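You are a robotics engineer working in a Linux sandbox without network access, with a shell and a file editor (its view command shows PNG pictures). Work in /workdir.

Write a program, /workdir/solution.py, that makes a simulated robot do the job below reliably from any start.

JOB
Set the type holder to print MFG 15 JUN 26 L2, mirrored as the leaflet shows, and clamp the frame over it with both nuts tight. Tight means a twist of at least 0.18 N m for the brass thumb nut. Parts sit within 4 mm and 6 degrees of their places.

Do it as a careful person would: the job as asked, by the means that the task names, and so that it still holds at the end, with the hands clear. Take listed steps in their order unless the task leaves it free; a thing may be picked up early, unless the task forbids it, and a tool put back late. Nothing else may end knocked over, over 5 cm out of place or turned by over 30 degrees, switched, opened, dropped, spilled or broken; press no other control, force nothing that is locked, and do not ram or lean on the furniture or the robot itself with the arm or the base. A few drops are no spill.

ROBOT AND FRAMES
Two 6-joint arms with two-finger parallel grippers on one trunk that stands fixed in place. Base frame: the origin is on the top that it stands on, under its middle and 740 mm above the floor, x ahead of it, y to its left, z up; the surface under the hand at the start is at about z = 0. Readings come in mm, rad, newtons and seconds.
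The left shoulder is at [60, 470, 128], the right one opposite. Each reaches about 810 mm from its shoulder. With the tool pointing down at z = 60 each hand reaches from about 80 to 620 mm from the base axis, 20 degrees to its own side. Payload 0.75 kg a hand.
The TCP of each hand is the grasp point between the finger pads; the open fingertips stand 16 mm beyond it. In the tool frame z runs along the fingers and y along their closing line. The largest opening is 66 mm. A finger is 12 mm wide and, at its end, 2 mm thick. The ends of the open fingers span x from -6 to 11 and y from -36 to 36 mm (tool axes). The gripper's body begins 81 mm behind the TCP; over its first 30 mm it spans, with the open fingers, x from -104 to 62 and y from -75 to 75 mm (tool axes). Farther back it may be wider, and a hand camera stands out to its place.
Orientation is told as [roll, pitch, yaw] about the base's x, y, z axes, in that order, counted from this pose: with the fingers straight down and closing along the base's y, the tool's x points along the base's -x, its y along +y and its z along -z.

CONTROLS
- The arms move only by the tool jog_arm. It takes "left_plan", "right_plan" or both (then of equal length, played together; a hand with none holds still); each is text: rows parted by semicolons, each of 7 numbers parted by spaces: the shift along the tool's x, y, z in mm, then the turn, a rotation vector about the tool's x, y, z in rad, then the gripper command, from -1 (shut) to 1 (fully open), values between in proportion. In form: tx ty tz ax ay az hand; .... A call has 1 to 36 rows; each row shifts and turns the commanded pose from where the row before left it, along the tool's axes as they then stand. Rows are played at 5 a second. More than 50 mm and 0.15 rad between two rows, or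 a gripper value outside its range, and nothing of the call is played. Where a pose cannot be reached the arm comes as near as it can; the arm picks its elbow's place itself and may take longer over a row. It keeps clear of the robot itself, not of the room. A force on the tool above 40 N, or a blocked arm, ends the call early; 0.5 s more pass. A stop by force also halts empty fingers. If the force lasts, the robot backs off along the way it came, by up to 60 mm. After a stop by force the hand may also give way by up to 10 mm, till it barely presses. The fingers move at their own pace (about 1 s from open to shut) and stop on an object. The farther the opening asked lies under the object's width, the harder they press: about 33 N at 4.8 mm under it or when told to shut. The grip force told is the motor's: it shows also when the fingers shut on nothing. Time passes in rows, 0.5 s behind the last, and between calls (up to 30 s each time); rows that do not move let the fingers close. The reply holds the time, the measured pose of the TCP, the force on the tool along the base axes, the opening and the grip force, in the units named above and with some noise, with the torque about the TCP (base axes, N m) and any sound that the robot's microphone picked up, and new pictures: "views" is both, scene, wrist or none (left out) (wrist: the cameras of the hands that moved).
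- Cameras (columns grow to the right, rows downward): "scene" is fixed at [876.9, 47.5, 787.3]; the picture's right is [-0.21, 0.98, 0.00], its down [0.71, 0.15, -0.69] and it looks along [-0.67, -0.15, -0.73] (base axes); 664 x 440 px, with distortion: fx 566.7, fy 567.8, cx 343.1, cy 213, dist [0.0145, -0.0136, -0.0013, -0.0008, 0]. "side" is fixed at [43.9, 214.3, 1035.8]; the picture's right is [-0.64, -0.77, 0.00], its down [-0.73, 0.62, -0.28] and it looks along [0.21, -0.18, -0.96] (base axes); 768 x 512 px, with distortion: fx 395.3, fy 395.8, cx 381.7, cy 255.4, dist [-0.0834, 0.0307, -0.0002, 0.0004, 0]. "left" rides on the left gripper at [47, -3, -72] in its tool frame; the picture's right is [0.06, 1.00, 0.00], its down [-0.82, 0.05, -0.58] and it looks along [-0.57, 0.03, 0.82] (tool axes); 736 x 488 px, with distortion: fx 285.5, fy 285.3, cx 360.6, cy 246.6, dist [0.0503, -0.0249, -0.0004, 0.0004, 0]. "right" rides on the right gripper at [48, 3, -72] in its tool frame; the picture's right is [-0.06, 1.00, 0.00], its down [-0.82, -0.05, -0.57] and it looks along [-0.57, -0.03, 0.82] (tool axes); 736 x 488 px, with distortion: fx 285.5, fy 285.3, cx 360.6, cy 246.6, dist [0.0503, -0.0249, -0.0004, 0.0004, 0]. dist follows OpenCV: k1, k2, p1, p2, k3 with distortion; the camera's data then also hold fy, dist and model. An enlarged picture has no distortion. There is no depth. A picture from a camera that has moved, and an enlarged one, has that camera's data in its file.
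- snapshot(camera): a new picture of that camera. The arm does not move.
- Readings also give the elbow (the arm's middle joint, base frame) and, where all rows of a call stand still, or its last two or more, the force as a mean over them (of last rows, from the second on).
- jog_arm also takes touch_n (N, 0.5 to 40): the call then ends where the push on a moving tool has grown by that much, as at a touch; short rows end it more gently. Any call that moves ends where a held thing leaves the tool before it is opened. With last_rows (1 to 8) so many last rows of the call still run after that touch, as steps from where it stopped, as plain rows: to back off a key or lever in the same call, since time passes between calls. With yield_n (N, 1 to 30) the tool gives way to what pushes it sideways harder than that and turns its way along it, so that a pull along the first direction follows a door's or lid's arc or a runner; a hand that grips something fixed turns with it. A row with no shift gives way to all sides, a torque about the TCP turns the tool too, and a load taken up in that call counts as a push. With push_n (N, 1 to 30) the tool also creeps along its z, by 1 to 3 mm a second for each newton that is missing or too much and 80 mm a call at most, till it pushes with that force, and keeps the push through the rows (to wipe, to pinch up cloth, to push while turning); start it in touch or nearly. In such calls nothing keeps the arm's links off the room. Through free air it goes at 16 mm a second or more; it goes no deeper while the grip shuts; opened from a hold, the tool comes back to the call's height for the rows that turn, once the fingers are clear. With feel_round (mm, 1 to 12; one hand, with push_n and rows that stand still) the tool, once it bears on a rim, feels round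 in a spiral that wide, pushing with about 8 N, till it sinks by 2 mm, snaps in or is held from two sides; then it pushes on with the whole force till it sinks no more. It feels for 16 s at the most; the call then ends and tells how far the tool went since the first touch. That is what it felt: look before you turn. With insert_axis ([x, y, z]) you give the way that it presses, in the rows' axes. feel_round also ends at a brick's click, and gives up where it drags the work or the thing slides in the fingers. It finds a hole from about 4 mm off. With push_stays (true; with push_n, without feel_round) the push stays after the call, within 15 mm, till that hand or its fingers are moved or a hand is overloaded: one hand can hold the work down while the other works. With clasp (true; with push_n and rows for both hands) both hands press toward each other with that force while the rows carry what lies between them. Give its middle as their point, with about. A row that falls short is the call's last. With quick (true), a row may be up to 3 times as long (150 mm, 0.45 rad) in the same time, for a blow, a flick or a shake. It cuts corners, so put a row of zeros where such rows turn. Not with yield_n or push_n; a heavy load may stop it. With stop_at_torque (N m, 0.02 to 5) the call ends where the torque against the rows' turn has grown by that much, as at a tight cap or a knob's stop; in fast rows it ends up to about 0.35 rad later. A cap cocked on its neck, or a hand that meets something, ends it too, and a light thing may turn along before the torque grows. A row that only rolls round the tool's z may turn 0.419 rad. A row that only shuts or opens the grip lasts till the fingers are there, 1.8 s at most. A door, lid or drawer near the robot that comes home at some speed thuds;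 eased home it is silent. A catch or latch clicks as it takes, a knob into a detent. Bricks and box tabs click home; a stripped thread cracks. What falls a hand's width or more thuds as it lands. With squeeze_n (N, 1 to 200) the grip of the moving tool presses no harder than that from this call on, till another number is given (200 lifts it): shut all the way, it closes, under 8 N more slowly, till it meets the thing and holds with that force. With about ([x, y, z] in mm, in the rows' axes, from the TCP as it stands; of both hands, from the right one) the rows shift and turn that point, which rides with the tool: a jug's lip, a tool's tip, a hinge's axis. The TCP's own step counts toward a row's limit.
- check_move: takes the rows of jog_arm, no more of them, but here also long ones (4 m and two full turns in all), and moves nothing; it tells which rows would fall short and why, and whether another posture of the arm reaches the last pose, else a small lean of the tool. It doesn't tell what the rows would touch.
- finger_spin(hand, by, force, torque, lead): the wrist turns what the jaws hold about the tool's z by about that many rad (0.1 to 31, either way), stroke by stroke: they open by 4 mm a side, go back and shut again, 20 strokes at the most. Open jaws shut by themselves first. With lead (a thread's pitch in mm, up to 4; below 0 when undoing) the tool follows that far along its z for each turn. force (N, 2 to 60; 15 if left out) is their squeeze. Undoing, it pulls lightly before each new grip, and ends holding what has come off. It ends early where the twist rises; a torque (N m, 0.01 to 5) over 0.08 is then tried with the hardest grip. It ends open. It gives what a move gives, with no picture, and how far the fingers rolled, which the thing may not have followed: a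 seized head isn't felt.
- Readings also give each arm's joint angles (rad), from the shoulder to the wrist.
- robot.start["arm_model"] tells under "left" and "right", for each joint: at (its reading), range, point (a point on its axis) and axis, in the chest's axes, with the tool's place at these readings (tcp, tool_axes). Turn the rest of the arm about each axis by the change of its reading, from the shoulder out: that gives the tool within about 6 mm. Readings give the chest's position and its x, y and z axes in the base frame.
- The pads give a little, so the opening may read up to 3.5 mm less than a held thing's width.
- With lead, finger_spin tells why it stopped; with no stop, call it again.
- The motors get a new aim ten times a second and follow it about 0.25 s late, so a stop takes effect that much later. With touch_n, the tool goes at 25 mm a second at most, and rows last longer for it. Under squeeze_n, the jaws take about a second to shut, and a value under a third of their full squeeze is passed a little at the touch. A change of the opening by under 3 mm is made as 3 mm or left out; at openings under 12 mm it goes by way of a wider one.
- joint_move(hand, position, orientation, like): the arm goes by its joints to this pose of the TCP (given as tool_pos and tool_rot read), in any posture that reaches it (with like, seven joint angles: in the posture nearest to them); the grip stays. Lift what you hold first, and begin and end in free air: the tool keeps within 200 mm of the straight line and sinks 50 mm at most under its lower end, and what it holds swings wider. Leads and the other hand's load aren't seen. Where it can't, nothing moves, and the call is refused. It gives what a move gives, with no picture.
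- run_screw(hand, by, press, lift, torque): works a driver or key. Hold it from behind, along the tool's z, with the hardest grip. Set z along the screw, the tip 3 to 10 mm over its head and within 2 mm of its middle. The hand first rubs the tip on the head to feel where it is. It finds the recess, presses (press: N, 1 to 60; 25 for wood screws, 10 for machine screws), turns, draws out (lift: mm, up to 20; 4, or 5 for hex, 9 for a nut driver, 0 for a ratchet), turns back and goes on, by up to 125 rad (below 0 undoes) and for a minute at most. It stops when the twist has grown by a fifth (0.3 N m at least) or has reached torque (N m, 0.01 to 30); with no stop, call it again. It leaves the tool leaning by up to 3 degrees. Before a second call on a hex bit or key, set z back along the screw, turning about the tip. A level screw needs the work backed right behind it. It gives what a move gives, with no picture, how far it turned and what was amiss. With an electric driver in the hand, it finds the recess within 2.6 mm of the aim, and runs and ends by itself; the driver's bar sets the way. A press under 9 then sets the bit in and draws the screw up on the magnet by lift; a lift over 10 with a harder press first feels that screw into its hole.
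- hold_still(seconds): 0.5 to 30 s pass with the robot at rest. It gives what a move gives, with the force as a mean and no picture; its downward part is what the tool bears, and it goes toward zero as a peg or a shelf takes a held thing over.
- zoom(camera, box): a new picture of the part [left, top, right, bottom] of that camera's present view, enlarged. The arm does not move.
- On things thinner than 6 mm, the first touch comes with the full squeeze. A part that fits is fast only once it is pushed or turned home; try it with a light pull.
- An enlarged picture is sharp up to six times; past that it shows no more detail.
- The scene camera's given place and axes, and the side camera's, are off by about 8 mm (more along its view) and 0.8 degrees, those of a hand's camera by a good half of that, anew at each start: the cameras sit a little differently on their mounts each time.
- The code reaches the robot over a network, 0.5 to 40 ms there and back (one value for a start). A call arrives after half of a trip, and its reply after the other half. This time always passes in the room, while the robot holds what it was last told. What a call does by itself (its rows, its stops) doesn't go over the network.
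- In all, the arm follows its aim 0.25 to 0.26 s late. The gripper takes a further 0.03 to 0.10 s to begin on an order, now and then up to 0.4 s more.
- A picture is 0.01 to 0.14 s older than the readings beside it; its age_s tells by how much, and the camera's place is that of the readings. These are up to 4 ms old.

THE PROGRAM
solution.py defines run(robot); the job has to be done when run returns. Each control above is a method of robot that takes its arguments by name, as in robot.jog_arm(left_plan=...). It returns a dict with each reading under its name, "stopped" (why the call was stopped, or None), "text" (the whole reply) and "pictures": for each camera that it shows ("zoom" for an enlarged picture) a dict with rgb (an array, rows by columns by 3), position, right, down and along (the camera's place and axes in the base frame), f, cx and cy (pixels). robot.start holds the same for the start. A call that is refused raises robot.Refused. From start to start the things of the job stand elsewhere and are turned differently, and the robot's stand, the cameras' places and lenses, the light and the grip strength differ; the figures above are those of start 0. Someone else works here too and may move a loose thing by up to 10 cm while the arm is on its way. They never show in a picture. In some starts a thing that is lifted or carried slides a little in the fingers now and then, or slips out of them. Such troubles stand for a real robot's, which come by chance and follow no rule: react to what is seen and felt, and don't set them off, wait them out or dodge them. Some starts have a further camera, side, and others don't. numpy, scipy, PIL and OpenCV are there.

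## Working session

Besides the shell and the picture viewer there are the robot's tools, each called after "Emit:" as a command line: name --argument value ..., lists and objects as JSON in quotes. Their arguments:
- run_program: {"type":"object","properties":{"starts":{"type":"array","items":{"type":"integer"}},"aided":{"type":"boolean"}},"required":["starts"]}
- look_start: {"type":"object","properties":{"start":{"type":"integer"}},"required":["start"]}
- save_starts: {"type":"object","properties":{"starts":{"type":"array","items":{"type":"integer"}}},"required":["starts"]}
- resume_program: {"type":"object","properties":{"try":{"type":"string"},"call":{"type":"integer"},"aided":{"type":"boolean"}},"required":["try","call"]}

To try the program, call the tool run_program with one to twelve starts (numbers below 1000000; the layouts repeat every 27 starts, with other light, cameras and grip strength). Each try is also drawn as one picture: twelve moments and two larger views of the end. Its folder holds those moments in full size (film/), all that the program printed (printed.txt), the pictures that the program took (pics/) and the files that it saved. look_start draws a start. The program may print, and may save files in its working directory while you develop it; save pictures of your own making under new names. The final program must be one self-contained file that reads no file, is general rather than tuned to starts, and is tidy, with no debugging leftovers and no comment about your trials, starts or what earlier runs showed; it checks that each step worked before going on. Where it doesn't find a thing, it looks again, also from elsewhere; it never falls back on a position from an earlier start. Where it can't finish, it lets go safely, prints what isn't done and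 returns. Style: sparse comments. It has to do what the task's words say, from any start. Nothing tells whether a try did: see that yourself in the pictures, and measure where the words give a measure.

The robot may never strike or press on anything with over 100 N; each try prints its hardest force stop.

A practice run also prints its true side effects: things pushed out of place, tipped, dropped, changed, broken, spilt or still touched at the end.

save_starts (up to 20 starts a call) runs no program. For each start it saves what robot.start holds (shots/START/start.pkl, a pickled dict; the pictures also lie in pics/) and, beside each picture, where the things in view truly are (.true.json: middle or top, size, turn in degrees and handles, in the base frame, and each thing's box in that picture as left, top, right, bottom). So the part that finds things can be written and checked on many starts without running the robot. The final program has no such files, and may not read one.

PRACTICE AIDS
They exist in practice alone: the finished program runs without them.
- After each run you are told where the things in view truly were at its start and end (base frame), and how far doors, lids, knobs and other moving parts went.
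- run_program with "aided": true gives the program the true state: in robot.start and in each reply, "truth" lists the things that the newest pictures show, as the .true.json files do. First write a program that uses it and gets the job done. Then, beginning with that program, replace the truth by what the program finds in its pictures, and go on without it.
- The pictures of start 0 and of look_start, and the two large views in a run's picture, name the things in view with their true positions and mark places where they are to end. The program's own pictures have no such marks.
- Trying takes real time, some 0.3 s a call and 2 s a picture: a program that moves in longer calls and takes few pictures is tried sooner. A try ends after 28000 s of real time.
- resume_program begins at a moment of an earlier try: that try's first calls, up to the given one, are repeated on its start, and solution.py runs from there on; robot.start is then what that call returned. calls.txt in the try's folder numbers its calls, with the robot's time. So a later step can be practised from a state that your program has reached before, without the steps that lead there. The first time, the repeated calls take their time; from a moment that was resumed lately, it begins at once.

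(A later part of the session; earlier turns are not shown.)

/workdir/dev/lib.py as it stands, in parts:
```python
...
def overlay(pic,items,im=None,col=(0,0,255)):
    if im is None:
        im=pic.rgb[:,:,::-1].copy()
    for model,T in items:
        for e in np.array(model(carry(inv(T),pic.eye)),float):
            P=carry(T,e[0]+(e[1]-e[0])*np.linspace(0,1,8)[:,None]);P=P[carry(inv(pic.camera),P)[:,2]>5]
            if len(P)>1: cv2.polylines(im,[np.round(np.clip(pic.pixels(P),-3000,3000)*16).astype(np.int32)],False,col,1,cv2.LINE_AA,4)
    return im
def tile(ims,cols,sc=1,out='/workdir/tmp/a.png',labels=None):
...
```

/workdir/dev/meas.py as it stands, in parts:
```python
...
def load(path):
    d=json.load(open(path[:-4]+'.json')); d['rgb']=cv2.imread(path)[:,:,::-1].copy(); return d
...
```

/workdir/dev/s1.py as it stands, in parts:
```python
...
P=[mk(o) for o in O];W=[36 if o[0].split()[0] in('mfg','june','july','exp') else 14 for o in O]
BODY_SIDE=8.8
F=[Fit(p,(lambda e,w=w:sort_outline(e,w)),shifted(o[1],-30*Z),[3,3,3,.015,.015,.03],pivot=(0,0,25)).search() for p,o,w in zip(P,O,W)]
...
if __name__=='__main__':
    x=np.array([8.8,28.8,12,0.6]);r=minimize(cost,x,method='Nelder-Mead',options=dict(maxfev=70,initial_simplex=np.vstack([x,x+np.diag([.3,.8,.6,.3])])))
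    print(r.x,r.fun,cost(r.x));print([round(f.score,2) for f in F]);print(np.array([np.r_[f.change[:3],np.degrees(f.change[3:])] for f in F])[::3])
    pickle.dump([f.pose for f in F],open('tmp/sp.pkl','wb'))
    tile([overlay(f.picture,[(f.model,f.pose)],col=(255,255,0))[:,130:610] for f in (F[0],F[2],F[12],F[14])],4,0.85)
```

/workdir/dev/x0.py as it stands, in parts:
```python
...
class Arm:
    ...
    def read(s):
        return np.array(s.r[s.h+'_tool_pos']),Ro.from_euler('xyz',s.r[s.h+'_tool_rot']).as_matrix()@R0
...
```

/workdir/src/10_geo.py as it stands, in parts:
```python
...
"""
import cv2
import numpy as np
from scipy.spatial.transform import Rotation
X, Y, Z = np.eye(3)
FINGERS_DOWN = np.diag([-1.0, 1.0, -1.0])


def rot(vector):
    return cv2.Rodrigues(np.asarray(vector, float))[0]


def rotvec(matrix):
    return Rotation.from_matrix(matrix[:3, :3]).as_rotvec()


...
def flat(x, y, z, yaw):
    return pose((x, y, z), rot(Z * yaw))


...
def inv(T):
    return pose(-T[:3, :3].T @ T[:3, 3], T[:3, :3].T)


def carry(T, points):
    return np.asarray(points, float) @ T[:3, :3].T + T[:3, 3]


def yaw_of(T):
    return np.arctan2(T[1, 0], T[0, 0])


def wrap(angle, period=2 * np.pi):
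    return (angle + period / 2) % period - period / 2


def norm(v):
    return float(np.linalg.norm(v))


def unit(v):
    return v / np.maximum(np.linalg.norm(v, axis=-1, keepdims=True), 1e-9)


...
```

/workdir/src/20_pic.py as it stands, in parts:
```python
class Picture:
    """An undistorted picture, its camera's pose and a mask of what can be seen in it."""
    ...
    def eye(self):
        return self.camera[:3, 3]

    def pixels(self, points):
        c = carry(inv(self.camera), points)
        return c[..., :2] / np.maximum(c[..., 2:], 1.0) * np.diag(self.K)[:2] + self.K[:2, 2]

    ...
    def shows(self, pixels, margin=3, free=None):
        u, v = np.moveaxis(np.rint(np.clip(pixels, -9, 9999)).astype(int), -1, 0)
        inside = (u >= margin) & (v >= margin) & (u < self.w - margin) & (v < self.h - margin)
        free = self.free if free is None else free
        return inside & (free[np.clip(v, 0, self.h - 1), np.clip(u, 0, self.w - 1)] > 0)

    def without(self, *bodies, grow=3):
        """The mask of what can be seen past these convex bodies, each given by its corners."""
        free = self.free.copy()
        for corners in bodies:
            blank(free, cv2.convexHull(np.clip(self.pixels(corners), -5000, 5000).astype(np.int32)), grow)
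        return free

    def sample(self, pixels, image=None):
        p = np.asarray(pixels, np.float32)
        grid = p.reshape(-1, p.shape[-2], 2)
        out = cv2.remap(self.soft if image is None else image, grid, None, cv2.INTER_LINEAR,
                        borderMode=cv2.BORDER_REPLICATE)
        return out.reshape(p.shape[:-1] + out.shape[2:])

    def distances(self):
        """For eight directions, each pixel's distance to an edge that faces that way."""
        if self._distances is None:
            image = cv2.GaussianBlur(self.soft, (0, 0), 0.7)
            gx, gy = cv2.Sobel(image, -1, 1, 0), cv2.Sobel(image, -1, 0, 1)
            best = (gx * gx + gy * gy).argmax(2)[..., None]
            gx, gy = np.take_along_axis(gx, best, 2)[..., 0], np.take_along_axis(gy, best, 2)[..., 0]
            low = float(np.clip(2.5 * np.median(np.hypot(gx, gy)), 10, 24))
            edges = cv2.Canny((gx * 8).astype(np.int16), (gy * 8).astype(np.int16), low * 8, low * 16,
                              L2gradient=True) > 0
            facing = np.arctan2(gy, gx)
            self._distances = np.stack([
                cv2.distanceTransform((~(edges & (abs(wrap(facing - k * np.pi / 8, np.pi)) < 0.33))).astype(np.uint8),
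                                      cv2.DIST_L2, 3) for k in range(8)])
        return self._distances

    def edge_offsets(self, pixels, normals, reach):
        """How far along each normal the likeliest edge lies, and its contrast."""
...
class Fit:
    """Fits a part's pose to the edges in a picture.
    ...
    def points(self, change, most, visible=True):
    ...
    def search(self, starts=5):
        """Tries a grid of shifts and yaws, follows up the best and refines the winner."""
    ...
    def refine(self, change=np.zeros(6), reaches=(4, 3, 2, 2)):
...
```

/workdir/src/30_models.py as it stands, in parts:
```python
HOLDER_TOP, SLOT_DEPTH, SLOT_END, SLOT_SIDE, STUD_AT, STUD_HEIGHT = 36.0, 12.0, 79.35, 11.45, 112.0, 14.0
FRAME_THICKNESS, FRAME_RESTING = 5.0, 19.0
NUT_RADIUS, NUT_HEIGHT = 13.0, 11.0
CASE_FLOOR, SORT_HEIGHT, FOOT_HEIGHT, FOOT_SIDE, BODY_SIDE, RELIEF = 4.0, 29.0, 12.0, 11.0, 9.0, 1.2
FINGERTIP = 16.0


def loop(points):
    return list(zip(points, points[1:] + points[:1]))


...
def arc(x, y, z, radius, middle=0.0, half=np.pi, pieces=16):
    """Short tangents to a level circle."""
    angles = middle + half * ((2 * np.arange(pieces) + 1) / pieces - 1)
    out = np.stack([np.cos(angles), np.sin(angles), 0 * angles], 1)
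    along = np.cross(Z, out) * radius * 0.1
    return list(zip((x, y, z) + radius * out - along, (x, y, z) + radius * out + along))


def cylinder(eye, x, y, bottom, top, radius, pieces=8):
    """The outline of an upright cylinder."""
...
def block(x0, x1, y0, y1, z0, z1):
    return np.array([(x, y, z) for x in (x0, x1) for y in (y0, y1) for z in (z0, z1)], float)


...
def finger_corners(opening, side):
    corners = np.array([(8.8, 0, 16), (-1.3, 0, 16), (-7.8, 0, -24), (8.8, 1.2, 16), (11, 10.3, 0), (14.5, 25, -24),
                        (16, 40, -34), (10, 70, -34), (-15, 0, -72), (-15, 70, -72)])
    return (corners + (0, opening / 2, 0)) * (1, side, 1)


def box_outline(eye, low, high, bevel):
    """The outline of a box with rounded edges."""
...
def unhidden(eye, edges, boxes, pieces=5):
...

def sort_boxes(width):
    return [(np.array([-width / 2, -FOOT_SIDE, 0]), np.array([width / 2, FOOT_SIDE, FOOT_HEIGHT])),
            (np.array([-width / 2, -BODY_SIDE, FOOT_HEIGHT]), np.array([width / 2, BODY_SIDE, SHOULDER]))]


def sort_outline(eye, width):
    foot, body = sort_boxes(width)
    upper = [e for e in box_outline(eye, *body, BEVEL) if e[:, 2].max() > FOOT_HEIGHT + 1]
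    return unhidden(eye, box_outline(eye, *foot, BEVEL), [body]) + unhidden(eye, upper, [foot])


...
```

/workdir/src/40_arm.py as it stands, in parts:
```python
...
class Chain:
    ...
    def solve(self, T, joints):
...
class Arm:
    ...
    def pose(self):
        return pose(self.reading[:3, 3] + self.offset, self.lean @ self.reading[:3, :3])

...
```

View /workdir/tmp/a.png

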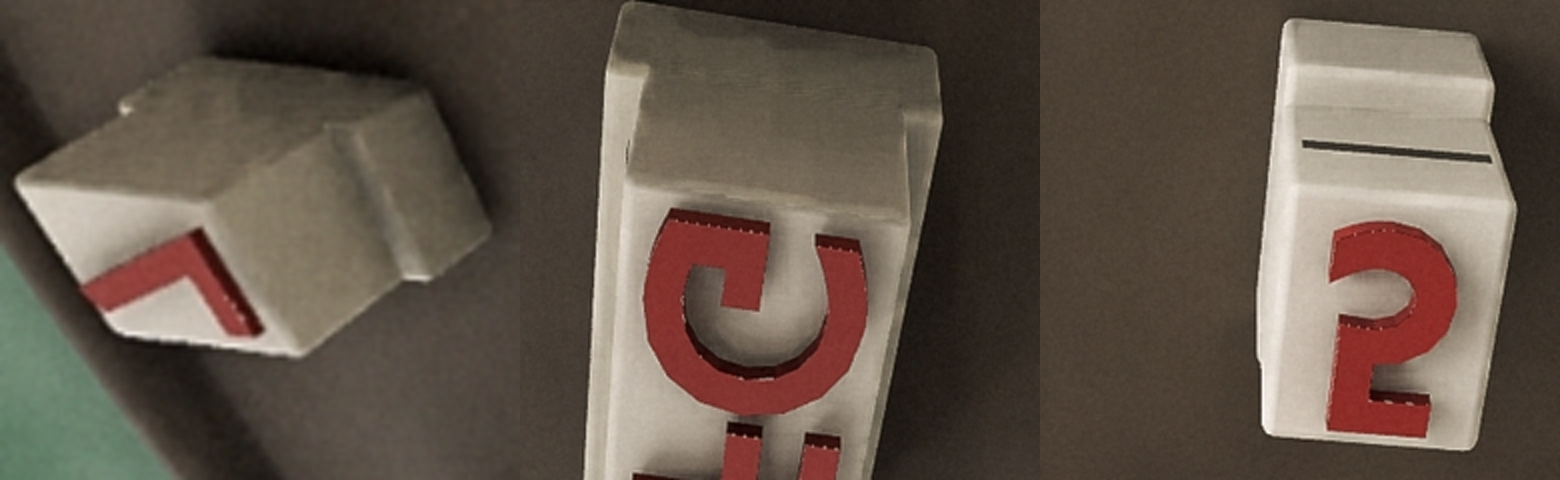

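```bash
cd /workdir; cat > dev/s2.py <<'E'
exec(open('dev/s1.py').read().split("BODY_SIDE=8.8")[0])
from scipy.optimize import least_squares
def dims(x):
    global BODY_SIDE,SHOULDER,FOOT_HEIGHT,BEVEL
    BODY_SIDE,SHOULDER,FOOT_HEIGHT,BEVEL=x
G=[o[1]@pose((-6,7,-30),rot(-Z*0.017)) for o in O]
def cost(x,search=False):
    global F
    dims(x);c=0
    if search:F=[Fit(p,(lambda e,w=w:sort_outline(e,w)),g,[3,3,4,.02,.02,.03],pivot=(0,0,25)).search() for p,g,w in zip(P,G,W)]
    for f in F:
        f.refine(f.change,(8,5,3));pts,px,n=f.points(f.change,500);o,k=f.picture.edge_offsets(px,n,8);c+=np.minimum(abs(o[k>8]),3).mean()
    return c/len(F)
for b in (7.5,8,8.5):
    print(b,[round(cost([b,s,12,.6],True),3) for s in (27,28,29)])
x=np.array([8,28,12,0.6]);cost(x,True);r=minimize(cost,x,method='Nelder-Mead',options=dict(maxfev=120,initial_simplex=np.vstack([x,x+np.diag([.3,.8,.6,.3])])))
print(r.x,r.fun,cost(r.x));print([round(f.score,2) for f in F]);print(np.array([np.r_[f.change[:3],np.degrees(f.change[3:])] for f in F])[::3])
pickle.dump([f.pose for f in F],open('tmp/sp.pkl','wb'))
tile([overlay(f.picture,[(f.model,f.pose)],col=(255,255,0))[:,130:610] for f in (F[0],F[2],F[12],F[14])],4,0.85)
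E
time python3 dev/s2.py
```

```text
7.5 [np.float64(0.488), np.float64(0.436), np.float64(0.468)]
8 [np.float64(0.466), np.float64(0.411), np.float64(0.393)]
8.5 [np.float64(0.213), np.float64(0.124), np.float64(0.164)]
[ 8.52 27.65 12.89  0.98] 0.2143250534090911 0.21448117667053432
[0.88, 0.95, 0.96, 0.92, 0.96, 0.88, 0.96, 0.85, 0.8, 0.69, 0.95, 0.98, 0.99, 0.99, 0.99, 1.0, 0.99, 0.99, 0.99, 0.98, 0.99, 0.99, 0.99, 0.99]
[[-2.71 -1.9   7.2   2.13  0.32 -0.03]
 [-2.84 -0.34  6.01  1.83  0.44  0.03]
 [-0.66  0.44  2.35  0.03  0.44  0.01]
 [-1.92  0.78  5.85  2.84 -4.65 -0.79]
 [-0.67 -0.55  2.22 -0.04  0.03  0.06]
 [-1.82  0.69  2.28  0.07 -0.06 -0.01]
 [-1.42  0.85  2.47  0.64 -0.13 -0.01]
 [-0.23  2.58  0.99  0.67 -0.31  0.09]]
real	0m28.725s
user	0m28.230s
sys	0m0.704s
```

```bash
cd /workdir; python3 - <<'E'
s=open('dev/s2.py').read()
s=s.replace("for b in (7.5,8,8.5):\n    print(b,[round(cost([b,s,12,.6],True),3) for s in (27,28,29)])\n","").replace("x=np.array([8,28,12,0.6])","x=np.array([8.5,28,12,0.6])").replace("[.3,.8,.6,.3]","[.1,.3,.3,.15]")
open('dev/s2.py','w').write(s)
E
python3 dev/s2.py
```

```text
[ 8.49 28.02 12.02  0.8 ] 0.10412290970534205 0.1043531238806737
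[1.0, 0.99, 0.99, 1.0, 0.99, 0.99, 0.99, 1.0, 1.0, 0.99, 0.98, 0.99, 0.99, 0.98, 0.98, 0.99, 0.98, 0.97, 0.98, 0.97, 0.99, 1.0, 0.98, 0.98]
[[-0.33 -0.86  1.68 -0.31  0.19 -0.07]
 [-1.03  0.47  1.53 -0.24  0.16 -0.03]
 [-0.66  0.46  1.85  0.02  0.09 -0.01]
 [ 0.58  1.85  0.54  0.32 -0.17  0.06]
 [-0.67 -0.52  1.7   0.36  0.02  0.06]
 [-1.82  0.71  1.77  0.5  -0.08 -0.02]
 [-1.47  1.05  1.64  0.83 -0.14 -0.04]
 [-0.23  2.63  0.44  1.07 -0.34  0.08]]
```

```bash
cd /workdir; cat > dev/s3.py <<'E'
exec(open('dev/s1.py').read().split("BODY_SIDE=8.8")[0])
SP=pickle.load(open('tmp/sp.pkl','rb'));k=20
names=['MFG','1','5','JUN','2','6','L','2','JUL','EXP','3','7'];G={};ims=[]
xs=(np.arange(36*k)+.5)/k-18;ys=(np.arange(17*k)+.5)/k-8.5
grid=np.stack(np.meshgrid(xs,ys),-1);grid=np.concatenate([grid,np.full(grid.shape[:2]+(1,),30.)],-1)
for i,n in enumerate(names):
    ms=[]
    for j in (i,i+12):
        im=P[j].sample(P[j].pixels(carry(SP[j],grid)),P[j].rgb.astype(np.float32))
        r=im[...,0]-im[...,1];top=np.median(r[r>60]);ms.append(r/top)
    m=(cv2.GaussianBlur(np.minimum(*ms),(0,0),1.2)>0.6).astype(np.uint8)
    m=cv2.morphologyEx(m,cv2.MORPH_OPEN,np.ones((3,3)))
    cs,hi=cv2.findContours(m,cv2.RETR_CCOMP,cv2.CHAIN_APPROX_NONE)
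    polys=[cv2.approxPolyDP(c,3.0,True)[:,0] for c in cs if cv2.contourArea(c)>200]
    v=np.dstack([np.clip(ms[0],0,1),np.clip(ms[1],0,1),m*.3]);v=(v*255).astype(np.uint8).copy()
    cv2.polylines(v,polys,True,(0,0,255),2)
    for p in polys:
        for q in p: cv2.circle(v,tuple(map(int,q)),4,(255,255,255),-1)
    ims.append(v[::-1].copy())
    G[n]=[np.rint(((p+.5)/k-[18,8.5])*10).astype(int) for p in polys]
    print(n,[len(p) for p in polys],[round(cv2.contourArea(p.astype(np.float32),True)) for p in G[n]])
pickle.dump(G,open('tmp/glyphs.pkl','wb'));tile(ims,4,0.5)
E
python3 dev/s3.py
```

```text
MFG [19, 15, 32] [-7509, -4444, -6840]
1 [6] [-2902]
5 [26] [-5262]
JUN [12, 20, 12] [-4651, -3828, -2448]
2 [22] [-5271]
6 [21, 11] [-6295, 876]
L [8] [-4113]
2 [21] [-5288]
JUL [6, 18, 12] [-2314, -3805, -2310]
EXP [19, 17, 14, 8] [-6388, -7318, -7092, 1064]
3 [34] [-4891]
7 [10] [-4396]
```

View /workdir/tmp/a.png

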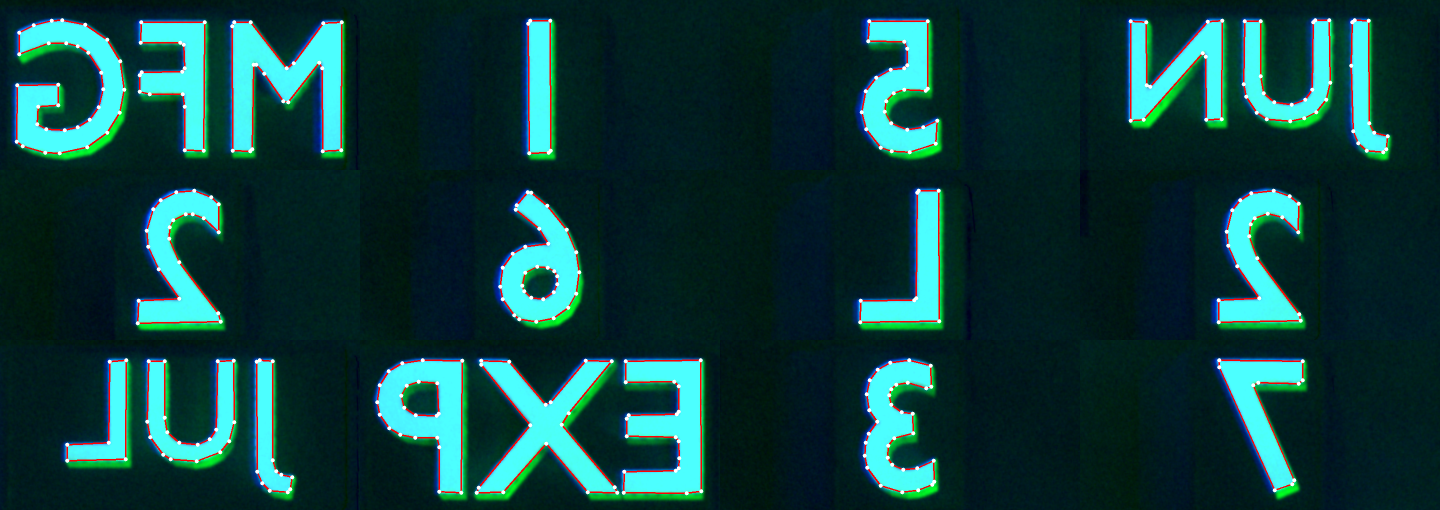

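```bash
cd /workdir; cat > dev/s4.py <<'E'
src=open('dev/s3.py').read()
src=src.replace("polys=[cv2.approxPolyDP(c,3.0,True)[:,0] for c in cs if cv2.contourArea(c)>200]","fine=[tidy(c[:,0]) for c in cs if cv2.contourArea(c)>200];polys=[np.rint(p).astype(np.int32) for p in fine]").replace("for p in polys]\n    print","for p in fine]\n    print")
def tidy(c):
    import numpy as np,cv2
    v=cv2.approxPolyDP(c[:,None].copy(),4.6,True)[:,0]
    idx=sorted(int(np.argmin(abs(c-q).sum(1))) for q in v)
    def line(i,j):
        s=c[np.arange(i,j if j>i else j+len(c))%len(c)].astype(float);n=len(s);s=s[n//8:n-n//8] if n>8 else s
        m=s.mean(0);d=np.linalg.svd(s-m)[2][0];d*=np.sign(d@(s[-1]-s[0]));return m+0.5*np.array([-d[1],d[0]]),d,n
    while True:
        Ls=[line(i,j) for i,j in zip(idx,idx[1:]+idx[:1])]
        bad=[k for k in range(len(idx)) if Ls[k][2]<11 or Ls[k-1][1]@Ls[k][1]>0.985]
        if not bad:break
        k=bad[0]
        if Ls[k][2]<11: idx[(k+1)%len(idx)]=(idx[k]+Ls[k][2]//2)%len(c)
        idx.pop(k)
    out=[]
    for k in range(len(idx)):
        (m,d,_),(n,e,_)=Ls[k-1],Ls[k];t=np.linalg.solve(np.c_[d,-e],n-m)[0];p=m+t*d
        out.append(p if np.linalg.norm(p-c[idx[k]])<14 else c[idx[k]])
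    return np.array(out,float)
exec(src)
import textwrap
txt='# The faces as seen from above, in tenths of a mm; each outline has the metal on its right.\nGLYPHS = {\n'
for n in ['MFG','JUN','JUL','EXP','1','2','3','5','6','7','L']:
    s='; '.join(' '.join(f'{x},{y}' for x,y in p) for p in G[n])
    ls=textwrap.wrap(s,105,drop_whitespace=False,break_on_hyphens=False)
    txt+=f'    "{n}": '+('\n'+' '*(8+len(n))).join(f'"{l}"' for l in ls)+',\n'
open('tmp/glyphs.txt','w').write(txt.replace('the metal','the raised part')+'}\n');print(len(txt))
E
python3 dev/s4.py | tail -13 | cut -c1-60
python3 - <<'E'
s=open('/workdir/src/30_models.py').read()
s=s.replace("CASE_FLOOR, SORT_HEIGHT, FOOT_HEIGHT, FOOT_SIDE, BODY_SIDE, RELIEF = 4.0, 29.0, 12.0, 11.0, 9.0, 1.2\nFINGERTIP = 16.0\n",
"CASE_FLOOR, SORT_HEIGHT, SHOULDER, FOOT_HEIGHT, FOOT_SIDE, BODY_SIDE, BEVEL = 4.0, 30.0, 28.0, 12.0, 11.0, 8.5, 0.8\nFINGERTIP = np.array([3.7, 0, 16.0])\n\nLINE = [\"MFG\", \"1\", \"5\", \"JUN\", \"2\", \"6\", \"L\", \"2\"]\n\n"+open('/workdir/tmp/glyphs.txt').read())
s=s[:s.index('def sort_boxes')]+'''def sort_width(name):
    return 36.0 if len(name) > 1 else 14.0


def sort_boxes(name):
    """A sort's foot and body; the origin is the middle of its underside."""
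    half = sort_width(name) / 2
    return [(np.array([-half, -FOOT_SIDE, 0]), np.array([half, FOOT_SIDE, FOOT_HEIGHT])),
            (np.array([-half, -BODY_SIDE, FOOT_HEIGHT]), np.array([half, BODY_SIDE, SHOULDER]))]


def sort_corners(name):
    half = sort_width(name) / 2
    return np.vstack([block(-half, half, -FOOT_SIDE, FOOT_SIDE, 0, FOOT_HEIGHT),
                      block(-half, half, -BODY_SIDE, BODY_SIDE, SHOULDER, SORT_HEIGHT)])


def glyph_outlines(name):
    return [np.array([p.split(",") for p in outline.split()], float) / 10 for outline in GLYPHS[name].split(";")]


def glyph_edges(eye, name):
    edges = []
    for outline in glyph_outlines(name):
        for a, b in loop(list(outline)):
            facing = (b - a)[0] * (eye[1] - a[1]) > (b - a)[1] * (eye[0] - a[0])
            z = SHOULDER if facing else SORT_HEIGHT
            edges.append(((*a, z), (*b, z)))
    return edges if eye[2] > SORT_HEIGHT else []


def sort_edges(name):
    def edges(eye):
        foot, body = sort_boxes(name)
        upper = [e for e in box_outline(eye, *body, BEVEL) if e[:, 2].max() > FOOT_HEIGHT + 1]
        return (glyph_edges(eye, name) + unhidden(eye, box_outline(eye, *foot, BEVEL), [body], 3)
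                + unhidden(eye, upper, [foot], 2))
    return edges


def nut_edges(eye):
    """The origin is the middle of the nut's top."""
    return cylinder(eye, 0, 0, -NUT_HEIGHT + 0.3, -0.3, NUT_RADIUS - 0.1, 14) + arc(0, 0, 0, 3.3, pieces=10)
'''
open('/workdir/src/30_models.py','w').write(s)
s=open('/workdir/src/20_pic.py').read()
s=s.replace('''    def distances(self):''','''    def from_above(self, image, z, scale, hidden=0.0):
        """The image laid on the table's level z; a pixel's column and row are its x and y."""
        x, y = (np.arange(0, size * scale, dtype=np.float32) / scale + low for low, size in zip(TABLE_LOW, TABLE_SIZE))
        M = (self.K @ inv(self.camera)[:3]).astype(np.float32)
        u, v, depth = (m[0] * x + (m[1] * y + m[2] * np.float32(z) + m[3])[:, None] for m in M)
        depth = np.maximum(depth, np.float32(1e-3))
        maps = np.clip(u / depth, -9, 9999), np.clip(v / depth, -9, 9999)
        seen = cv2.remap(self.free, *maps, cv2.INTER_NEAREST) > 0
        return np.where(seen, cv2.remap(image, *maps, cv2.INTER_LINEAR), np.float32(hidden)), seen

    def tint(self, weights):
        """A weighted sum of red, green and blue, as a share of the brightness."""
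        return self.soft @ np.array(weights, np.float32) / (self.soft.max(2) + 30)

    def distances(self):''')
open('/workdir/src/20_pic.py','w').write(s)
s=open('/workdir/src/10_geo.py').read()
s=s.replace("FINGERS_DOWN = np.diag([-1.0, 1.0, -1.0])\n","FINGERS_DOWN = np.diag([-1.0, 1.0, -1.0])\nTABLE_LOW, TABLE_SIZE = (-40, -560), (600, 1080)\n").replace("import cv2\n","from functools import lru_cache\n\nimport cv2\n")
open('/workdir/src/10_geo.py','w').write(s)
E
cat > src/35_find.py <<'E'


RED, GREEN = (1, -2, 1), (-1, 2, -1)
GLYPH_SCALE, GLYPH_WINDOW, GLYPH_TURNS = 1.5, 64, 72


def blobs(mask, scale):
    """Each blob's own mask, area and middle on the table."""
    count, labels, stats, middles = cv2.connectedComponentsWithStats(mask.astype(np.uint8))
    for k in range(1, count):
        yield (lambda k=k: labels == k), stats[k, 4] / scale ** 2, middles[k] / scale + TABLE_LOW


def standard(patch):
    patch = cv2.GaussianBlur(patch.astype(np.float32), (0, 0), 0.6 * GLYPH_SCALE).ravel()
    return unit(patch - patch.mean())


@lru_cache
def glyph_bank():
    """Every face at every turn about its red's middle: (name, yaw, middle) and the patterns."""
    keys, patterns = [], []
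    for name in GLYPHS:
        outlines = glyph_outlines(name)
        moments = [cv2.moments(o.astype(np.float32)) for o in outlines]
        signs = [-np.sign(cv2.contourArea(o.astype(np.float32), True)) for o in outlines]
        total = sum(s * np.array([m["m10"], m["m01"], m["m00"]]) for s, m in zip(signs, moments))
        middle = total[:2] / total[2]
        for yaw in np.arange(GLYPH_TURNS) * 2 * np.pi / GLYPH_TURNS:
            turn, image = rot(Z * yaw)[:2, :2], np.zeros((4 * GLYPH_WINDOW,) * 2, np.uint8)
            cv2.fillPoly(image, [np.rint((o - middle) @ turn.T * 4 * GLYPH_SCALE + 2 * GLYPH_WINDOW - 0.5).astype(np.int32)
                                 for o in outlines], 255)
            keys.append((name, yaw, turn @ middle))
            patterns.append(standard(cv2.resize(image, (GLYPH_WINDOW,) * 2, interpolation=cv2.INTER_AREA)))
    return keys, np.array(patterns)


def find_sorts(picture, floor=CASE_FLOOR):
    """The upright sorts in view, each as (name, pose, likeness)."""
    keys, patterns = glyph_bank()
    red = picture.soft @ np.array(RED, np.float32) / (cv2.dilate(picture.soft[..., 0], np.ones((5, 5))) + 30)
    red, seen = picture.from_above(red, floor + SORT_HEIGHT - 0.7, GLYPH_SCALE)
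    border = cv2.dilate((~seen).astype(np.uint8), np.ones((3, 3))) > 0
    found = []
    for own, area, _ in blobs(cv2.dilate((red > 0.17).astype(np.uint8), np.ones((6, 6))), GLYPH_SCALE):
        if not 60 < area < 750 or (own() & border).sum() > 12:
            continue
        face = np.where(own(), red, 0)
        face = np.clip(face / np.percentile(face[face > 0], 90) - 0.25, 0, 0.75).astype(np.float32)
        moments = cv2.moments(face)
        middle = np.array([moments["m10"], moments["m01"]]) / moments["m00"]
        shifts = middle + [(0, 0), (1, 0), (-1, 0), (0, 1), (0, -1)]
        likeness = patterns @ np.array([standard(cv2.getRectSubPix(face, (GLYPH_WINDOW,) * 2, tuple(s))) for s in shifts]).T
        k, shift = np.unravel_index(likeness.argmax(), likeness.shape)
        name, yaw, offset = keys[k]
        if likeness.max() > 0.72:
            found.append((name, flat(*(shifts[shift] / GLYPH_SCALE + TABLE_LOW - offset), floor, yaw), likeness.max()))
    return found


def find_nuts(picture, level=0.0):
    """Fits of the nuts in view that lie at this level."""
    yellow = (picture.soft[..., :2].min(2) - picture.soft[..., 2]) / (picture.soft.max(2) + 30)
    yellow, _ = picture.from_above(yellow, level + 0.7 * NUT_HEIGHT, 1)
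    green, found = picture.tint(GREEN), []
    for _, area, middle in blobs(cv2.morphologyEx((yellow > 0.2).astype(np.uint8), cv2.MORPH_OPEN, np.ones((4, 4))), 1):
        guess = pose((*middle, level + NUT_HEIGHT))
        ring = picture.pixels(carry(guess, [a for a, _ in arc(0, 0, -NUT_HEIGHT / 2, 27)]))
        if 220 < area < 1300 and (level > 0 or (picture.sample(ring, green) > 0.1).mean() > 0.3):
            fit = Fit(picture, nut_edges, guess, [3, 3, 4, 0.01, 0.01, 1e-4]).search(2)
            if fit.score > 0.55:
                found.append(fit)
    return found


def find_bars(picture, z, width, most=4):
    """Poses at which something as long as the holder may lie on the green top."""
    scale = 0.25
    thing, _ = picture.from_above(np.clip(1.3 - picture.tint(GREEN) / 0.15, 0, 1), z, scale, 0.45)
    best, yaws = np.full(thing.shape, -1.0), np.zeros(thing.shape)
    y, x = np.mgrid[-38:39, -38:39] / scale
    for yaw in np.arange(-np.pi, 0, np.pi / 40):
        along, across = abs(x * np.cos(yaw) + y * np.sin(yaw)), abs(y * np.cos(yaw) - x * np.sin(yaw))
        inside = (along < 124) & (across < width / 2)
        around = (along < 146) & (across < width / 2 + 26) & ((along > 130) | (across > width / 2 + 6))
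        value = cv2.filter2D(thing, -1, (inside / inside.sum() - around / around.sum()).astype(np.float32))
        best, yaws = np.maximum(best, value), np.where(value > best, yaw, yaws)
    found = []
    while len(found) < most and best.max() > 0.3:
        row, column = np.unravel_index(best.argmax(), best.shape)
        found.append(flat(*(np.array([column, row]) / scale + TABLE_LOW), z, yaws[row, column]))
        cv2.circle(best, (int(column), int(row)), int(70 * scale), -1, -1)
    return found


def lightness(picture, T):
    """How light a bar's two ends are against the green top."""
    spots = picture.pixels(carry(T, [(x, y, 0) for x in (-100, -90, 90, 100) for y in (-14, 14)]))
    spots = spots[picture.shows(spots)]
    table = picture.soft[(picture.tint(GREEN) > 0.15) & (picture.free > 0)]
    return float(np.median(picture.sample(spots)) / np.median(table.mean(1))) if len(spots) and len(table) else np.nan


def find_bar(picture, model, z, width, light, slack):
    """The best fit of the holder (light) or the frame (dark); the camera may be turned by slack."""
    fits = []
    for guess in find_bars(picture, z - 0.1 * width, width):
        guess[2, 3] = z
        if (lightness(picture, guess) > 0.75) == light:
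            fit = Fit(picture, model, guess, [12, 7, 5 + 150 * slack, slack, slack, 0.05]).search()
            if fit.score > 0.6 and fit.count > 70 and (lightness(picture, fit.pose) > 0.75) == light:
                fits.append(fit)
    return max(fits, key=lambda fit: fit.score * fit.count, default=None)


def find_holder(picture, slack=0.015):
    return find_bar(picture, holder_edges, HOLDER_TOP, 76, True, slack)


def find_frame(picture, slack=0.015):
    return find_bar(picture, frame_edges, FRAME_RESTING, 40, False, slack)
E
cat > dev/t1.py <<'E'
exec(open('dev/lib.py').read())
H={};n=np.zeros(6,int);t0=time.time()
for s in range(40):
    S=pickle.load(open(f'shots/{s}/start.pkl','rb'));T={}
    for f in glob.glob(f'shots/{s}/pics/*.true.json'):
        for t in json.load(open(f))['things']: T[t['name'],*t['centre']]=t
    nuts=np.array([k[1:3] for k in T if 'nut' in k[0]]);fr=[t for k,t in T.items() if k[0]=='clamp frame']
    msg=''
    for c in ('scene','side'):
        p=Picture(S['pictures'][c]);h=find_holder(p);f=find_frame(p);N=find_nuts(p)
        if h: n[0]+=1;H.setdefault(s,[]).append((*h.pose[:2,3],np.degrees(yaw_of(h.pose)),h.score))
        if f:
            e=norm(f.pose[:2,3]-fr[0]['centre'][:2]);n[1]+=1
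            if e>35:n[2]+=1;msg+=f' {c} frame off {e:.0f} {f.score:.2f}'
        for q in N:
            e=np.linalg.norm(nuts-q.pose[:2,3],axis=1).min();n[3]+=1
            if e>35:n[4]+=1;msg+=f' {c} false nut {q.pose[:2,3].round()} {q.score:.2f}'
    print(s,*[np.round(h,1) for h in H.get(s,[])],msg)
print(n,(time.time()-t0)/80);pickle.dump(H,open('tmp/holders.pkl','wb'))
E
python3 dev/t1.py
```

```text
MFG [13, 10, 27] [-7698, -4720, -7142]
1 [4] [-3059]
5 [19] [-5484]
JUN [11, 17, 9] [-4922, -3912, -2514]
2 [20] [-5474]
6 [18, 8] [-6418, 919]
L [6] [-4300]
2 [19] [-5371]
JUL [6, 17, 9] [-2518, -3924, -2456]
EXP [12, 12, 11, 7] [-6758, -7468, -7273, 1114]
3 [30] [-5118]
7 [7] [-4562]
2338
0 [294.6 -49.1 -89.7   1. ] [295.5 -38.3 -90.    1. ] 
1 [218.  -46.3 -89.6   1. ] [234.8 -61.2 -89.9   0.9] 
2 [227.5 -36.6 -89.4   1. ] [236.8 -57.2 -90.3   0.9] 
3 [279.2  -0.9 -90.7   0.9] 
4 [299.5 -59.2 -90.    0.9] [286.8 -40.3 -89.8   1. ] 
5 [292.5 -63.9 -90.2   1. ] [291.7 -49.6 -89.9   1. ] 
6 [278.5  -7.8 -89.5   0.9] [274.5  -3.  -89.8   1. ]  scene false nut [ 322. -256.] 0.65
7 [206.1 -37.6 -90.5   1. ] [237.6 -53.8 -90.4   0.8] 
8 [229.7 -57.1 -89.6   1. ] [243.  -41.8 -89.8   1. ]  side frame off 561 0.64
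9 [267.9   0.7 -89.8   0.9] 
10 [288.7  -8.  -90.4   0.8]  side frame off 527 0.68
11 [217.8 -34.9 -90.    0.9] [237.5 -41.7 -90.1   0.9] 
12 [188.8 -44.6 -89.4   0.9] [184.9 -55.8 -90.5   1. ]  side frame off 526 0.63
13 [217.1 -53.1 -89.7   1. ] [245.1 -47.8 -89.9   1. ]  side frame off 589 0.66
14 [287.8  -3.4 -90.1   1. ] [278.1   2.7 -90.1   1. ]  scene frame off 607 0.63
15 [230.2 -42.5 -90.    1. ] [236.8 -63.7 -89.7   1. ] 
16 [234.5 -57.2 -90.    0.8] [245.3 -44.2 -90.5   0.9] 
17 [237.2 -46.1 -90.2   1. ] [237.7 -50.8 -89.6   0.9]  scene frame off 593 0.71 side false nut [ 358. -306.] 0.62
18 [263.7 -50.7 -90.    0.9]  side frame off 613 0.61
19 [232.  -67.5 -90.3   0.8] [228.3 -47.7 -90.3   1. ] 
20 [237.6 -37.1 -90.5   0.9] 
21 [244.4 -20.2 -88.9   1. ] [239.3 -51.  -90.    1. ]  scene frame off 37 0.80 scene false nut [ 312. -186.] 1.00
22 [275.2  24.4 -90.5   0.9] [281.1  -1.5 -90.4   0.9]  scene frame off 668 0.61
23 [233.6 -56.2 -90.2   0.9] [239.5 -45.6 -90.    1. ]  side frame off 622 0.69
24 [273.   17.  -90.4   0.9] 
25 [217.8 -41.  -90.1   0.9] [245.8 -47.3 -90.2   0.9]  side frame off 694 0.63
26 [243.6 -45.3 -90.8   1. ] [239.3 -43.8 -90.1   1. ]  scene false nut [236.  -7.] 0.57
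27 [278.6 -45.8 -89.4   1. ] 
28 [235.5 -38.3 -89.9   1. ] [231.7 -36.  -89.8   1. ] 
29 [232.  -47.8 -90.4   1. ] [230.8 -56.3 -89.9   0.9] 
30 [281.  -25.6 -89.9   0.9] [290.9   0.3 -90.2   0.9]  scene false nut [ 527. -360.] 0.62
31 [283.6 -29.1 -89.9   0.8] [283.9 -54.1 -89.6   1. ]  scene frame off 656 0.69
32 [278.1 -43.  -90.2   0.8] [292.3 -55.  -90.6   1. ] 
33 [288.3   7.6 -89.8   0.9] [269.8 -12.4 -89.9   0.9] 
34 [225.8 -35.4 -90.1   0.9] 
35 [239.7 -66.  -90.8   1. ] [244.3 -56.6 -89.9   0.7] 
36 [298.   12.5 -90.5   1. ] [286.    3.2 -89.8   0.9] 
37 [281.3  -7.5 -89.7   1. ] [282.2  -4.5 -90.    1. ] 
38 [229.7 -43.6 -90.    0.9] [237.2 -47.5 -89.7   0.9] 
39 [181.8 -68.6 -90.8   1. ] [184.9 -47.8 -89.3   1. ]  side frame off 532 0.70
[ 72  45  13 148   5   0] 0.6052777409553528
```

```bash
cd /workdir; sed -i 's/if fit.score > 0.6 and fit.count > 70/if fit.score > 0.72 and fit.count > 70/' src/35_find.py; cat > dev/t2.py <<'E'
exec(open('dev/lib.py').read())
def show(F): return ' '.join(f'{n}({np.degrees(wrap(yaw_of(T))):.0f},{l:.2f})' for n,T,l in F)
for s in (11,16):
    for e in pickle.load(open(f'runs/009_start{s}/pics.pkl','rb')):
        p=Picture(e['pic'])
        if 'side' in e:
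            T=p.told@inv(e['told_mount']);p.camera=T@e['mount'];p.free=p.without(*(carry(T,finger_corners(e['width'],k)) for k in (-1,1)))
        t=time.time();h=find_holder(p,0.05);f=find_frame(p,0.05);N=find_nuts(p);t1=time.time();F=find_sorts(p)
        print(s,e['tag'],'H',h and (h.pose[:3,3].round(),round(h.score,2)),'F',f and (f.pose[:3,3].round(),round(f.score,2)),'N',[(q.pose[:2,3].round(),round(q.score,2)) for q in N],'%.1f %.1f'%(t1-t,time.time()-t1));print('    ',show(F))
exec(open('dev/s1.py').read().split("BODY_SIDE=8.8")[0]);SP=pickle.load(open('tmp/sp.pkl','rb'))
for p,T in list(zip(P,SP))[::2]:
    F=find_sorts(p);n,G,l=F[0];f=Fit(p,sort_edges(n),G,[2,2,3,.02,.02,.06],pivot=(0,0,29)).search(3);d=inv(T)@f.pose
    print(show(F),'%.2f'%f.score,d[:3,3],np.degrees(rotvec(d)))
E
python3 dev/t2.py
```

```text
11 holder H (array([228., -45.,  38.]), 0.96) F None N [(array([167., -75.]), 0.82), (array([291., -67.]), 0.68)] 0.7 0.1
     1(95,0.83) 6(-115,0.98) 2(-110,0.97)
11 near H (array([222., -41.,  43.]), 0.9) F (array([ 255., -322.,   12.]), 0.76) N [(array([162., -67.]), 0.9)] 0.8 0.0
     6(-125,0.89)
11 far H None F (array([ 259., -323.,   18.]), 0.75) N [(array([291., -56.]), 0.95)] 0.6 0.0
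     1(140,0.86) 1(150,0.93)
11 case H (array([221., -65.,  51.]), 0.93) F None N [(array([ 291., -109.]), 0.76)] 0.7 0.0
     1(40,0.89) 5(-25,0.81) 1(65,0.97) 7(-110,0.86)
11 case2 H (array([227., -56.,  42.]), 0.75) F None N [] 0.7 0.1
     6(-110,0.86) 3(65,0.93) 2(-115,0.93) 6(105,0.89) 5(-25,0.79) MFG(-115,0.83) 1(65,0.98) L(-110,0.96)
11 scene H (array([216., -33.,  39.]), 0.97) F (array([ 245., -313.,   16.]), 0.75) N [(array([159., -63.]), 0.82), (array([278., -56.]), 0.88)] 0.7 0.0
     
16 holder H (array([244., -54.,  32.]), 0.97) F (array([ 297., -354.,   14.]), 0.81) N [(array([300., -67.]), 0.68), (array([388.,  24.]), 0.78)] 0.7 0.1
     1(95,0.86) 1(105,0.87) EXP(-95,0.93) 5(-95,0.95) JUL(-95,0.82) 1(90,0.94) L(-90,0.92) 7(-90,0.96)
16 near H (array([260., -61.,  34.]), 0.92) F None N [] 0.7 0.0
     3(90,0.89) 6(-90,0.89) 2(-5,0.80) 1(95,0.88)
16 far H (array([258., -56.,  35.]), 0.95) F (array([ 308., -345.,   17.]), 0.95) N [(array([314., -69.]), 0.57), (array([400.,  20.]), 0.62)] 0.8 0.0
     
16 case H (array([238., -34.,  26.]), 0.97) F None N [] 0.6 0.0
     3(85,0.92) 6(-90,0.88) 6(-130,0.79) 6(120,0.90) 1(85,0.84) 2(-90,0.93)
16 case2 H (array([235., -34.,  27.]), 0.84) F None N [(array([373.,  56.]), 0.78)] 0.7 0.0
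     EXP(-95,0.89) 6(-90,0.93) 5(-95,0.94) JUL(-95,0.90) 2(-95,0.96) 1(85,0.97)
16 scene H (array([235., -55.,  40.]), 0.92) F None N [(array([294., -63.]), 0.88), (array([375.,  33.]), 1.0)] 0.6 0.0
     
MFG(-80,0.96) 0.90 [-0.02 -0.01  0.13] [-0.13 -0.08 -0.08]
5(-85,0.99) 0.84 [ 0.05  0.01 -0.25] [-0.1   0.13 -0.06]
2(-80,1.00) 0.89 [-0.    0.    0.01] [0.02 0.01 0.  ]
L(-80,1.00) 0.94 [ 0.01  0.   -0.08] [-0.03  0.04 -0.02]
JUL(-80,0.98) 0.90 [-0.   -0.    0.02] [ 0.01 -0.01  0.01]
3(-80,0.99) 0.84 [ 0.03 -0.   -0.17] [-0.06  0.1  -0.  ]Traceback (most recent call last):
  File "/workdir/dev/t2.py", line 12, in <module>
    F=find_sorts(p);n,G,l=F[0];f=Fit(p,sort_edges(n),G,[2,2,3,.02,.02,.06],pivot=(0,0,29)).search(3);d=inv(T)@f.pose
                          ~^^^
IndexError: list index out of range
```

```bash
cd /workdir; cat > dev/t3.py <<'E'
exec(open('dev/lib.py').read())
ims=[]
for s,k in ((11,3),(11,4),(16,3)):
    e=pickle.load(open(f'runs/009_start{s}/pics.pkl','rb'))[k];p=Picture(e['pic']);T=p.told@inv(e['told_mount']);p.camera=T@e['mount']
    red = p.soft @ np.array(RED, np.float32) / (cv2.dilate(p.soft[..., 0], np.ones((5, 5))) + 30)
    r,_=p.from_above(red,33.3,1.5);c=np.dstack([p.from_above(p.rgb[...,i].astype(np.float32),33.3,1.5)[0] for i in (2,1,0)])
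    x0=190 if s==11 else 330
    ims+=[c[1000:1400,x0:x0+330].astype(np.uint8),np.dstack([np.clip(r*500,0,255)]*2+[(r>.17)*255])[1000:1400,x0:x0+330].astype(np.uint8)]
tile(ims,6,0.8)
exec(open('dev/s1.py').read().split("BODY_SIDE=8.8")[0]);p=P[12]
red = p.soft @ np.array(RED, np.float32) / (cv2.dilate(p.soft[..., 0], np.ones((5, 5))) + 30);r,_=p.from_above(red,33.3,1.5)
print([(a,m) for _,a,m in blobs(cv2.dilate((r > 0.17).astype(np.uint8), np.ones((6, 6))), GLYPH_SCALE)])
E
python3 dev/t3.py
```

```text
[(np.float64(595.1111111111111), array([243.6 , 246.36]))]
```

View /workdir/tmp/a.png

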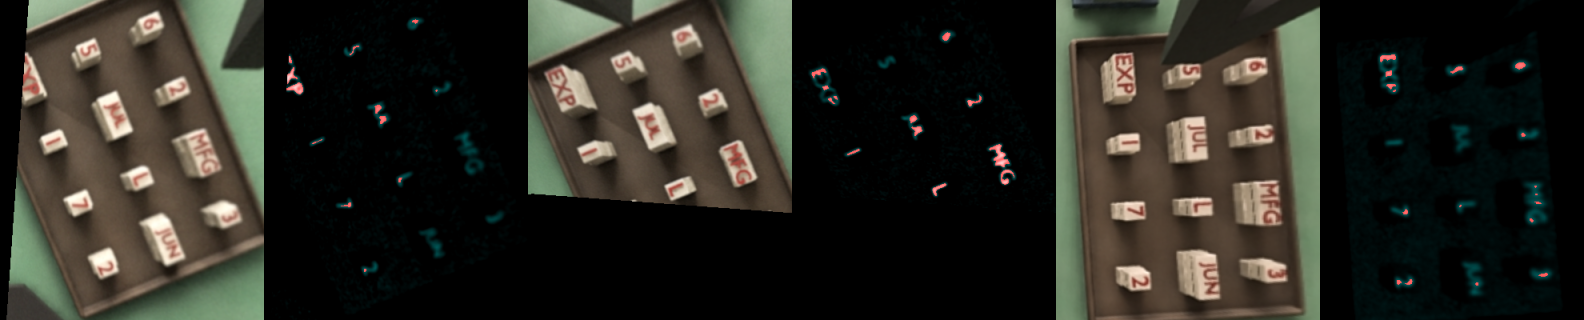

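```bash
cd /workdir; python3 - <<'E'
s=open('src/35_find.py').read()
a=s.index('def find_sorts');b=s.index('def find_nuts')
s=s[:a]+'''def red_marks(picture, z):
    """The red marks that are wholly in view at level z, each as (middle, patch of its redness)."""
    red = picture.soft @ np.array(RED, np.float32) / (cv2.dilate(picture.soft[..., 0], np.ones((5, 5))) + 30)
    red, seen = picture.from_above(np.maximum(red, 0), z, GLYPH_SCALE)
    red = cv2.morphologyEx(cv2.GaussianBlur(red, (0, 0), 0.7), cv2.MORPH_TOPHAT, np.ones((15, 15)))
    marked = (red > 0.05) & (red > 0.35 * cv2.dilate(red, np.ones((15, 15))))
    border = cv2.dilate((~seen).astype(np.uint8), np.ones((3, 3))) > 0
    for window, own, area in blobs(cv2.dilate(marked.astype(np.uint8), np.ones((6, 6))), GLYPH_SCALE):
        if 60 < area < 900 and max(own.shape) < 50 * GLYPH_SCALE and (own & border[window]).sum() < 12:
            patch = np.where(own, red[window], 0)
            patch = np.pad(np.clip(patch / np.percentile(patch[own], 90) - 0.25, 0, 0.75), 2).astype(np.float32)
            moments = cv2.moments(patch)
            middle = np.array([moments["m10"], moments["m01"]]) / moments["m00"]
            yield ((middle - 2 + (window[1].start, window[0].start)) / GLYPH_SCALE + TABLE_LOW,
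                   cv2.getRectSubPix(patch, (GLYPH_WINDOW + 2,) * 2, tuple(middle)))


def find_sorts(picture, floor=CASE_FLOOR):
    """The upright sorts in view, each as (name, pose, likeness)."""
    keys, patterns = glyph_bank()
    shifts, found = [(1, 1), (0, 1), (2, 1), (1, 0), (1, 2)], []
    for middle, patch in red_marks(picture, floor + SORT_HEIGHT - 0.7):
        likeness = patterns @ np.array([standard(patch[y:y + GLYPH_WINDOW, x:x + GLYPH_WINDOW]) for x, y in shifts]).T
        k, shift = np.unravel_index(likeness.argmax(), likeness.shape)
        name, yaw, offset = keys[k]
        if likeness.max() > 0.8:
            place = middle + (np.array(shifts[shift]) - 1) / GLYPH_SCALE - offset
            found.append((name, flat(*place, floor, yaw), likeness.max()))
    return found


'''+s[b:]
a=s.index('def blobs');b=s.index('def standard')
s=s[:a]+'''def blobs(mask, scale):
    """Each blob's window, its own mask in that window and its area."""
    count, labels, stats, _ = cv2.connectedComponentsWithStats(mask.astype(np.uint8))
    for k in range(1, count):
        x, y, width, height, area = stats[k]
        window = slice(y, y + height), slice(x, x + width)
        yield window, labels[window] == k, area / scale ** 2


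'''+s[b:]
s=s.replace('''    for _, area, middle in blobs(cv2.morphologyEx((yellow > 0.2).astype(np.uint8), cv2.MORPH_OPEN, np.ones((4, 4))), 1):
        guess = pose((*middle, level + NUT_HEIGHT))
''','''    for window, own, area in blobs(cv2.morphologyEx((yellow > 0.2).astype(np.uint8), cv2.MORPH_OPEN, np.ones((4, 4))), 1):
        middle = np.argwhere(own).mean(0)[::-1] + (window[1].start, window[0].start) + TABLE_LOW
        guess = pose((*middle, level + NUT_HEIGHT))
''')
open('src/35_find.py','w').write(s)
s=open('dev/t2.py').read()
s=s.replace("t=time.time();h=find_holder(p,0.05);f=find_frame(p,0.05);N=find_nuts(p);t1=time.time();F=find_sorts(p)","F=find_sorts(p)")
s=s[:s.index("        print(s,e['tag']")]+"        print(s,e['tag'],len(list(red_marks(p,33))),show(F))\n"+s[s.index("exec(open('dev/s1"):]
s=s.replace("[::2]","[11::3]").replace("F=find_sorts(p);n,G,l=F[0]","F=find_sorts(p)\n    if not F: print('none');continue\n    n,G,l=F[0]")
open('dev/t2.py','w').write(s)
E
python3 dev/t2.py
```

```text
11 holder 3 1(95,0.83) 6(-115,0.97) 2(-110,0.97)
11 near 1 6(-125,0.89)
11 far 2 1(140,0.86) 1(150,0.92)
11 case 12 6(-115,0.92) 5(-115,0.95) 2(-110,0.91) JUL(-115,0.80) 1(65,0.97) L(-115,0.92) 7(-110,0.93) 3(-110,0.90) 2(-110,0.93)
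11 case2 9 6(45,0.85) 6(-110,0.88) 5(-115,0.93) EXP(-115,0.86) 2(-115,0.93) MFG(-115,0.86) 1(70,0.97) L(-110,0.95)
11 scene 17 6(75,0.87) 6(0,0.85) 6(-90,0.87) 6(-90,0.88) 6(-110,0.88) 3(70,0.88) 6(100,0.85) 3(-110,0.88) 1(70,0.89) 6(-110,0.87) 6(75,0.87) 3(-105,0.88) 3(-110,0.88)
16 holder 8 1(95,0.86) 1(105,0.87) EXP(-95,0.92) 5(-95,0.94) JUL(-95,0.84) 1(85,0.93) L(-90,0.91) 7(-90,0.95)
16 near 3 EXP(-95,0.82) 6(-90,0.88) 2(-10,0.80)
16 far 0 
16 case 11 EXP(-95,0.90) 6(-90,0.88) JUL(-95,0.83) 2(-90,0.89) 1(85,0.95) MFG(-95,0.81) L(-90,0.91) 7(-95,0.94) JUN(-95,0.83) 3(-90,0.89) 2(-90,0.93)
16 case2 6 EXP(-95,0.81) 6(-90,0.93) 5(-95,0.93) JUL(-95,0.89) 2(-95,0.95) 1(85,0.97)
16 scene 10 6(155,0.81) 6(-25,0.82) 6(10,0.83) 6(110,0.86) 6(-15,0.86) 3(-5,0.89) 6(120,0.89) 3(170,0.82) 6(135,0.86)
7(-80,1.00) 0.86 [ 0.    0.   -0.03] [-0.01  0.03  0.02]
5(-80,0.99) 0.89 [-0.   -0.01  0.01] [-0.04  0.02 -0.  ]
6(-85,0.99) 0.89 [ 0.   -0.02  0.1 ] [0.05 0.04 0.01]
JUL(-80,0.98) 0.88 [ 0.    0.01 -0.04] [-0.05 -0.02 -0.02]
7(-85,0.99) 0.82 [-0.    0.01 -0.05] [-0.04 -0.04  0.  ]
```

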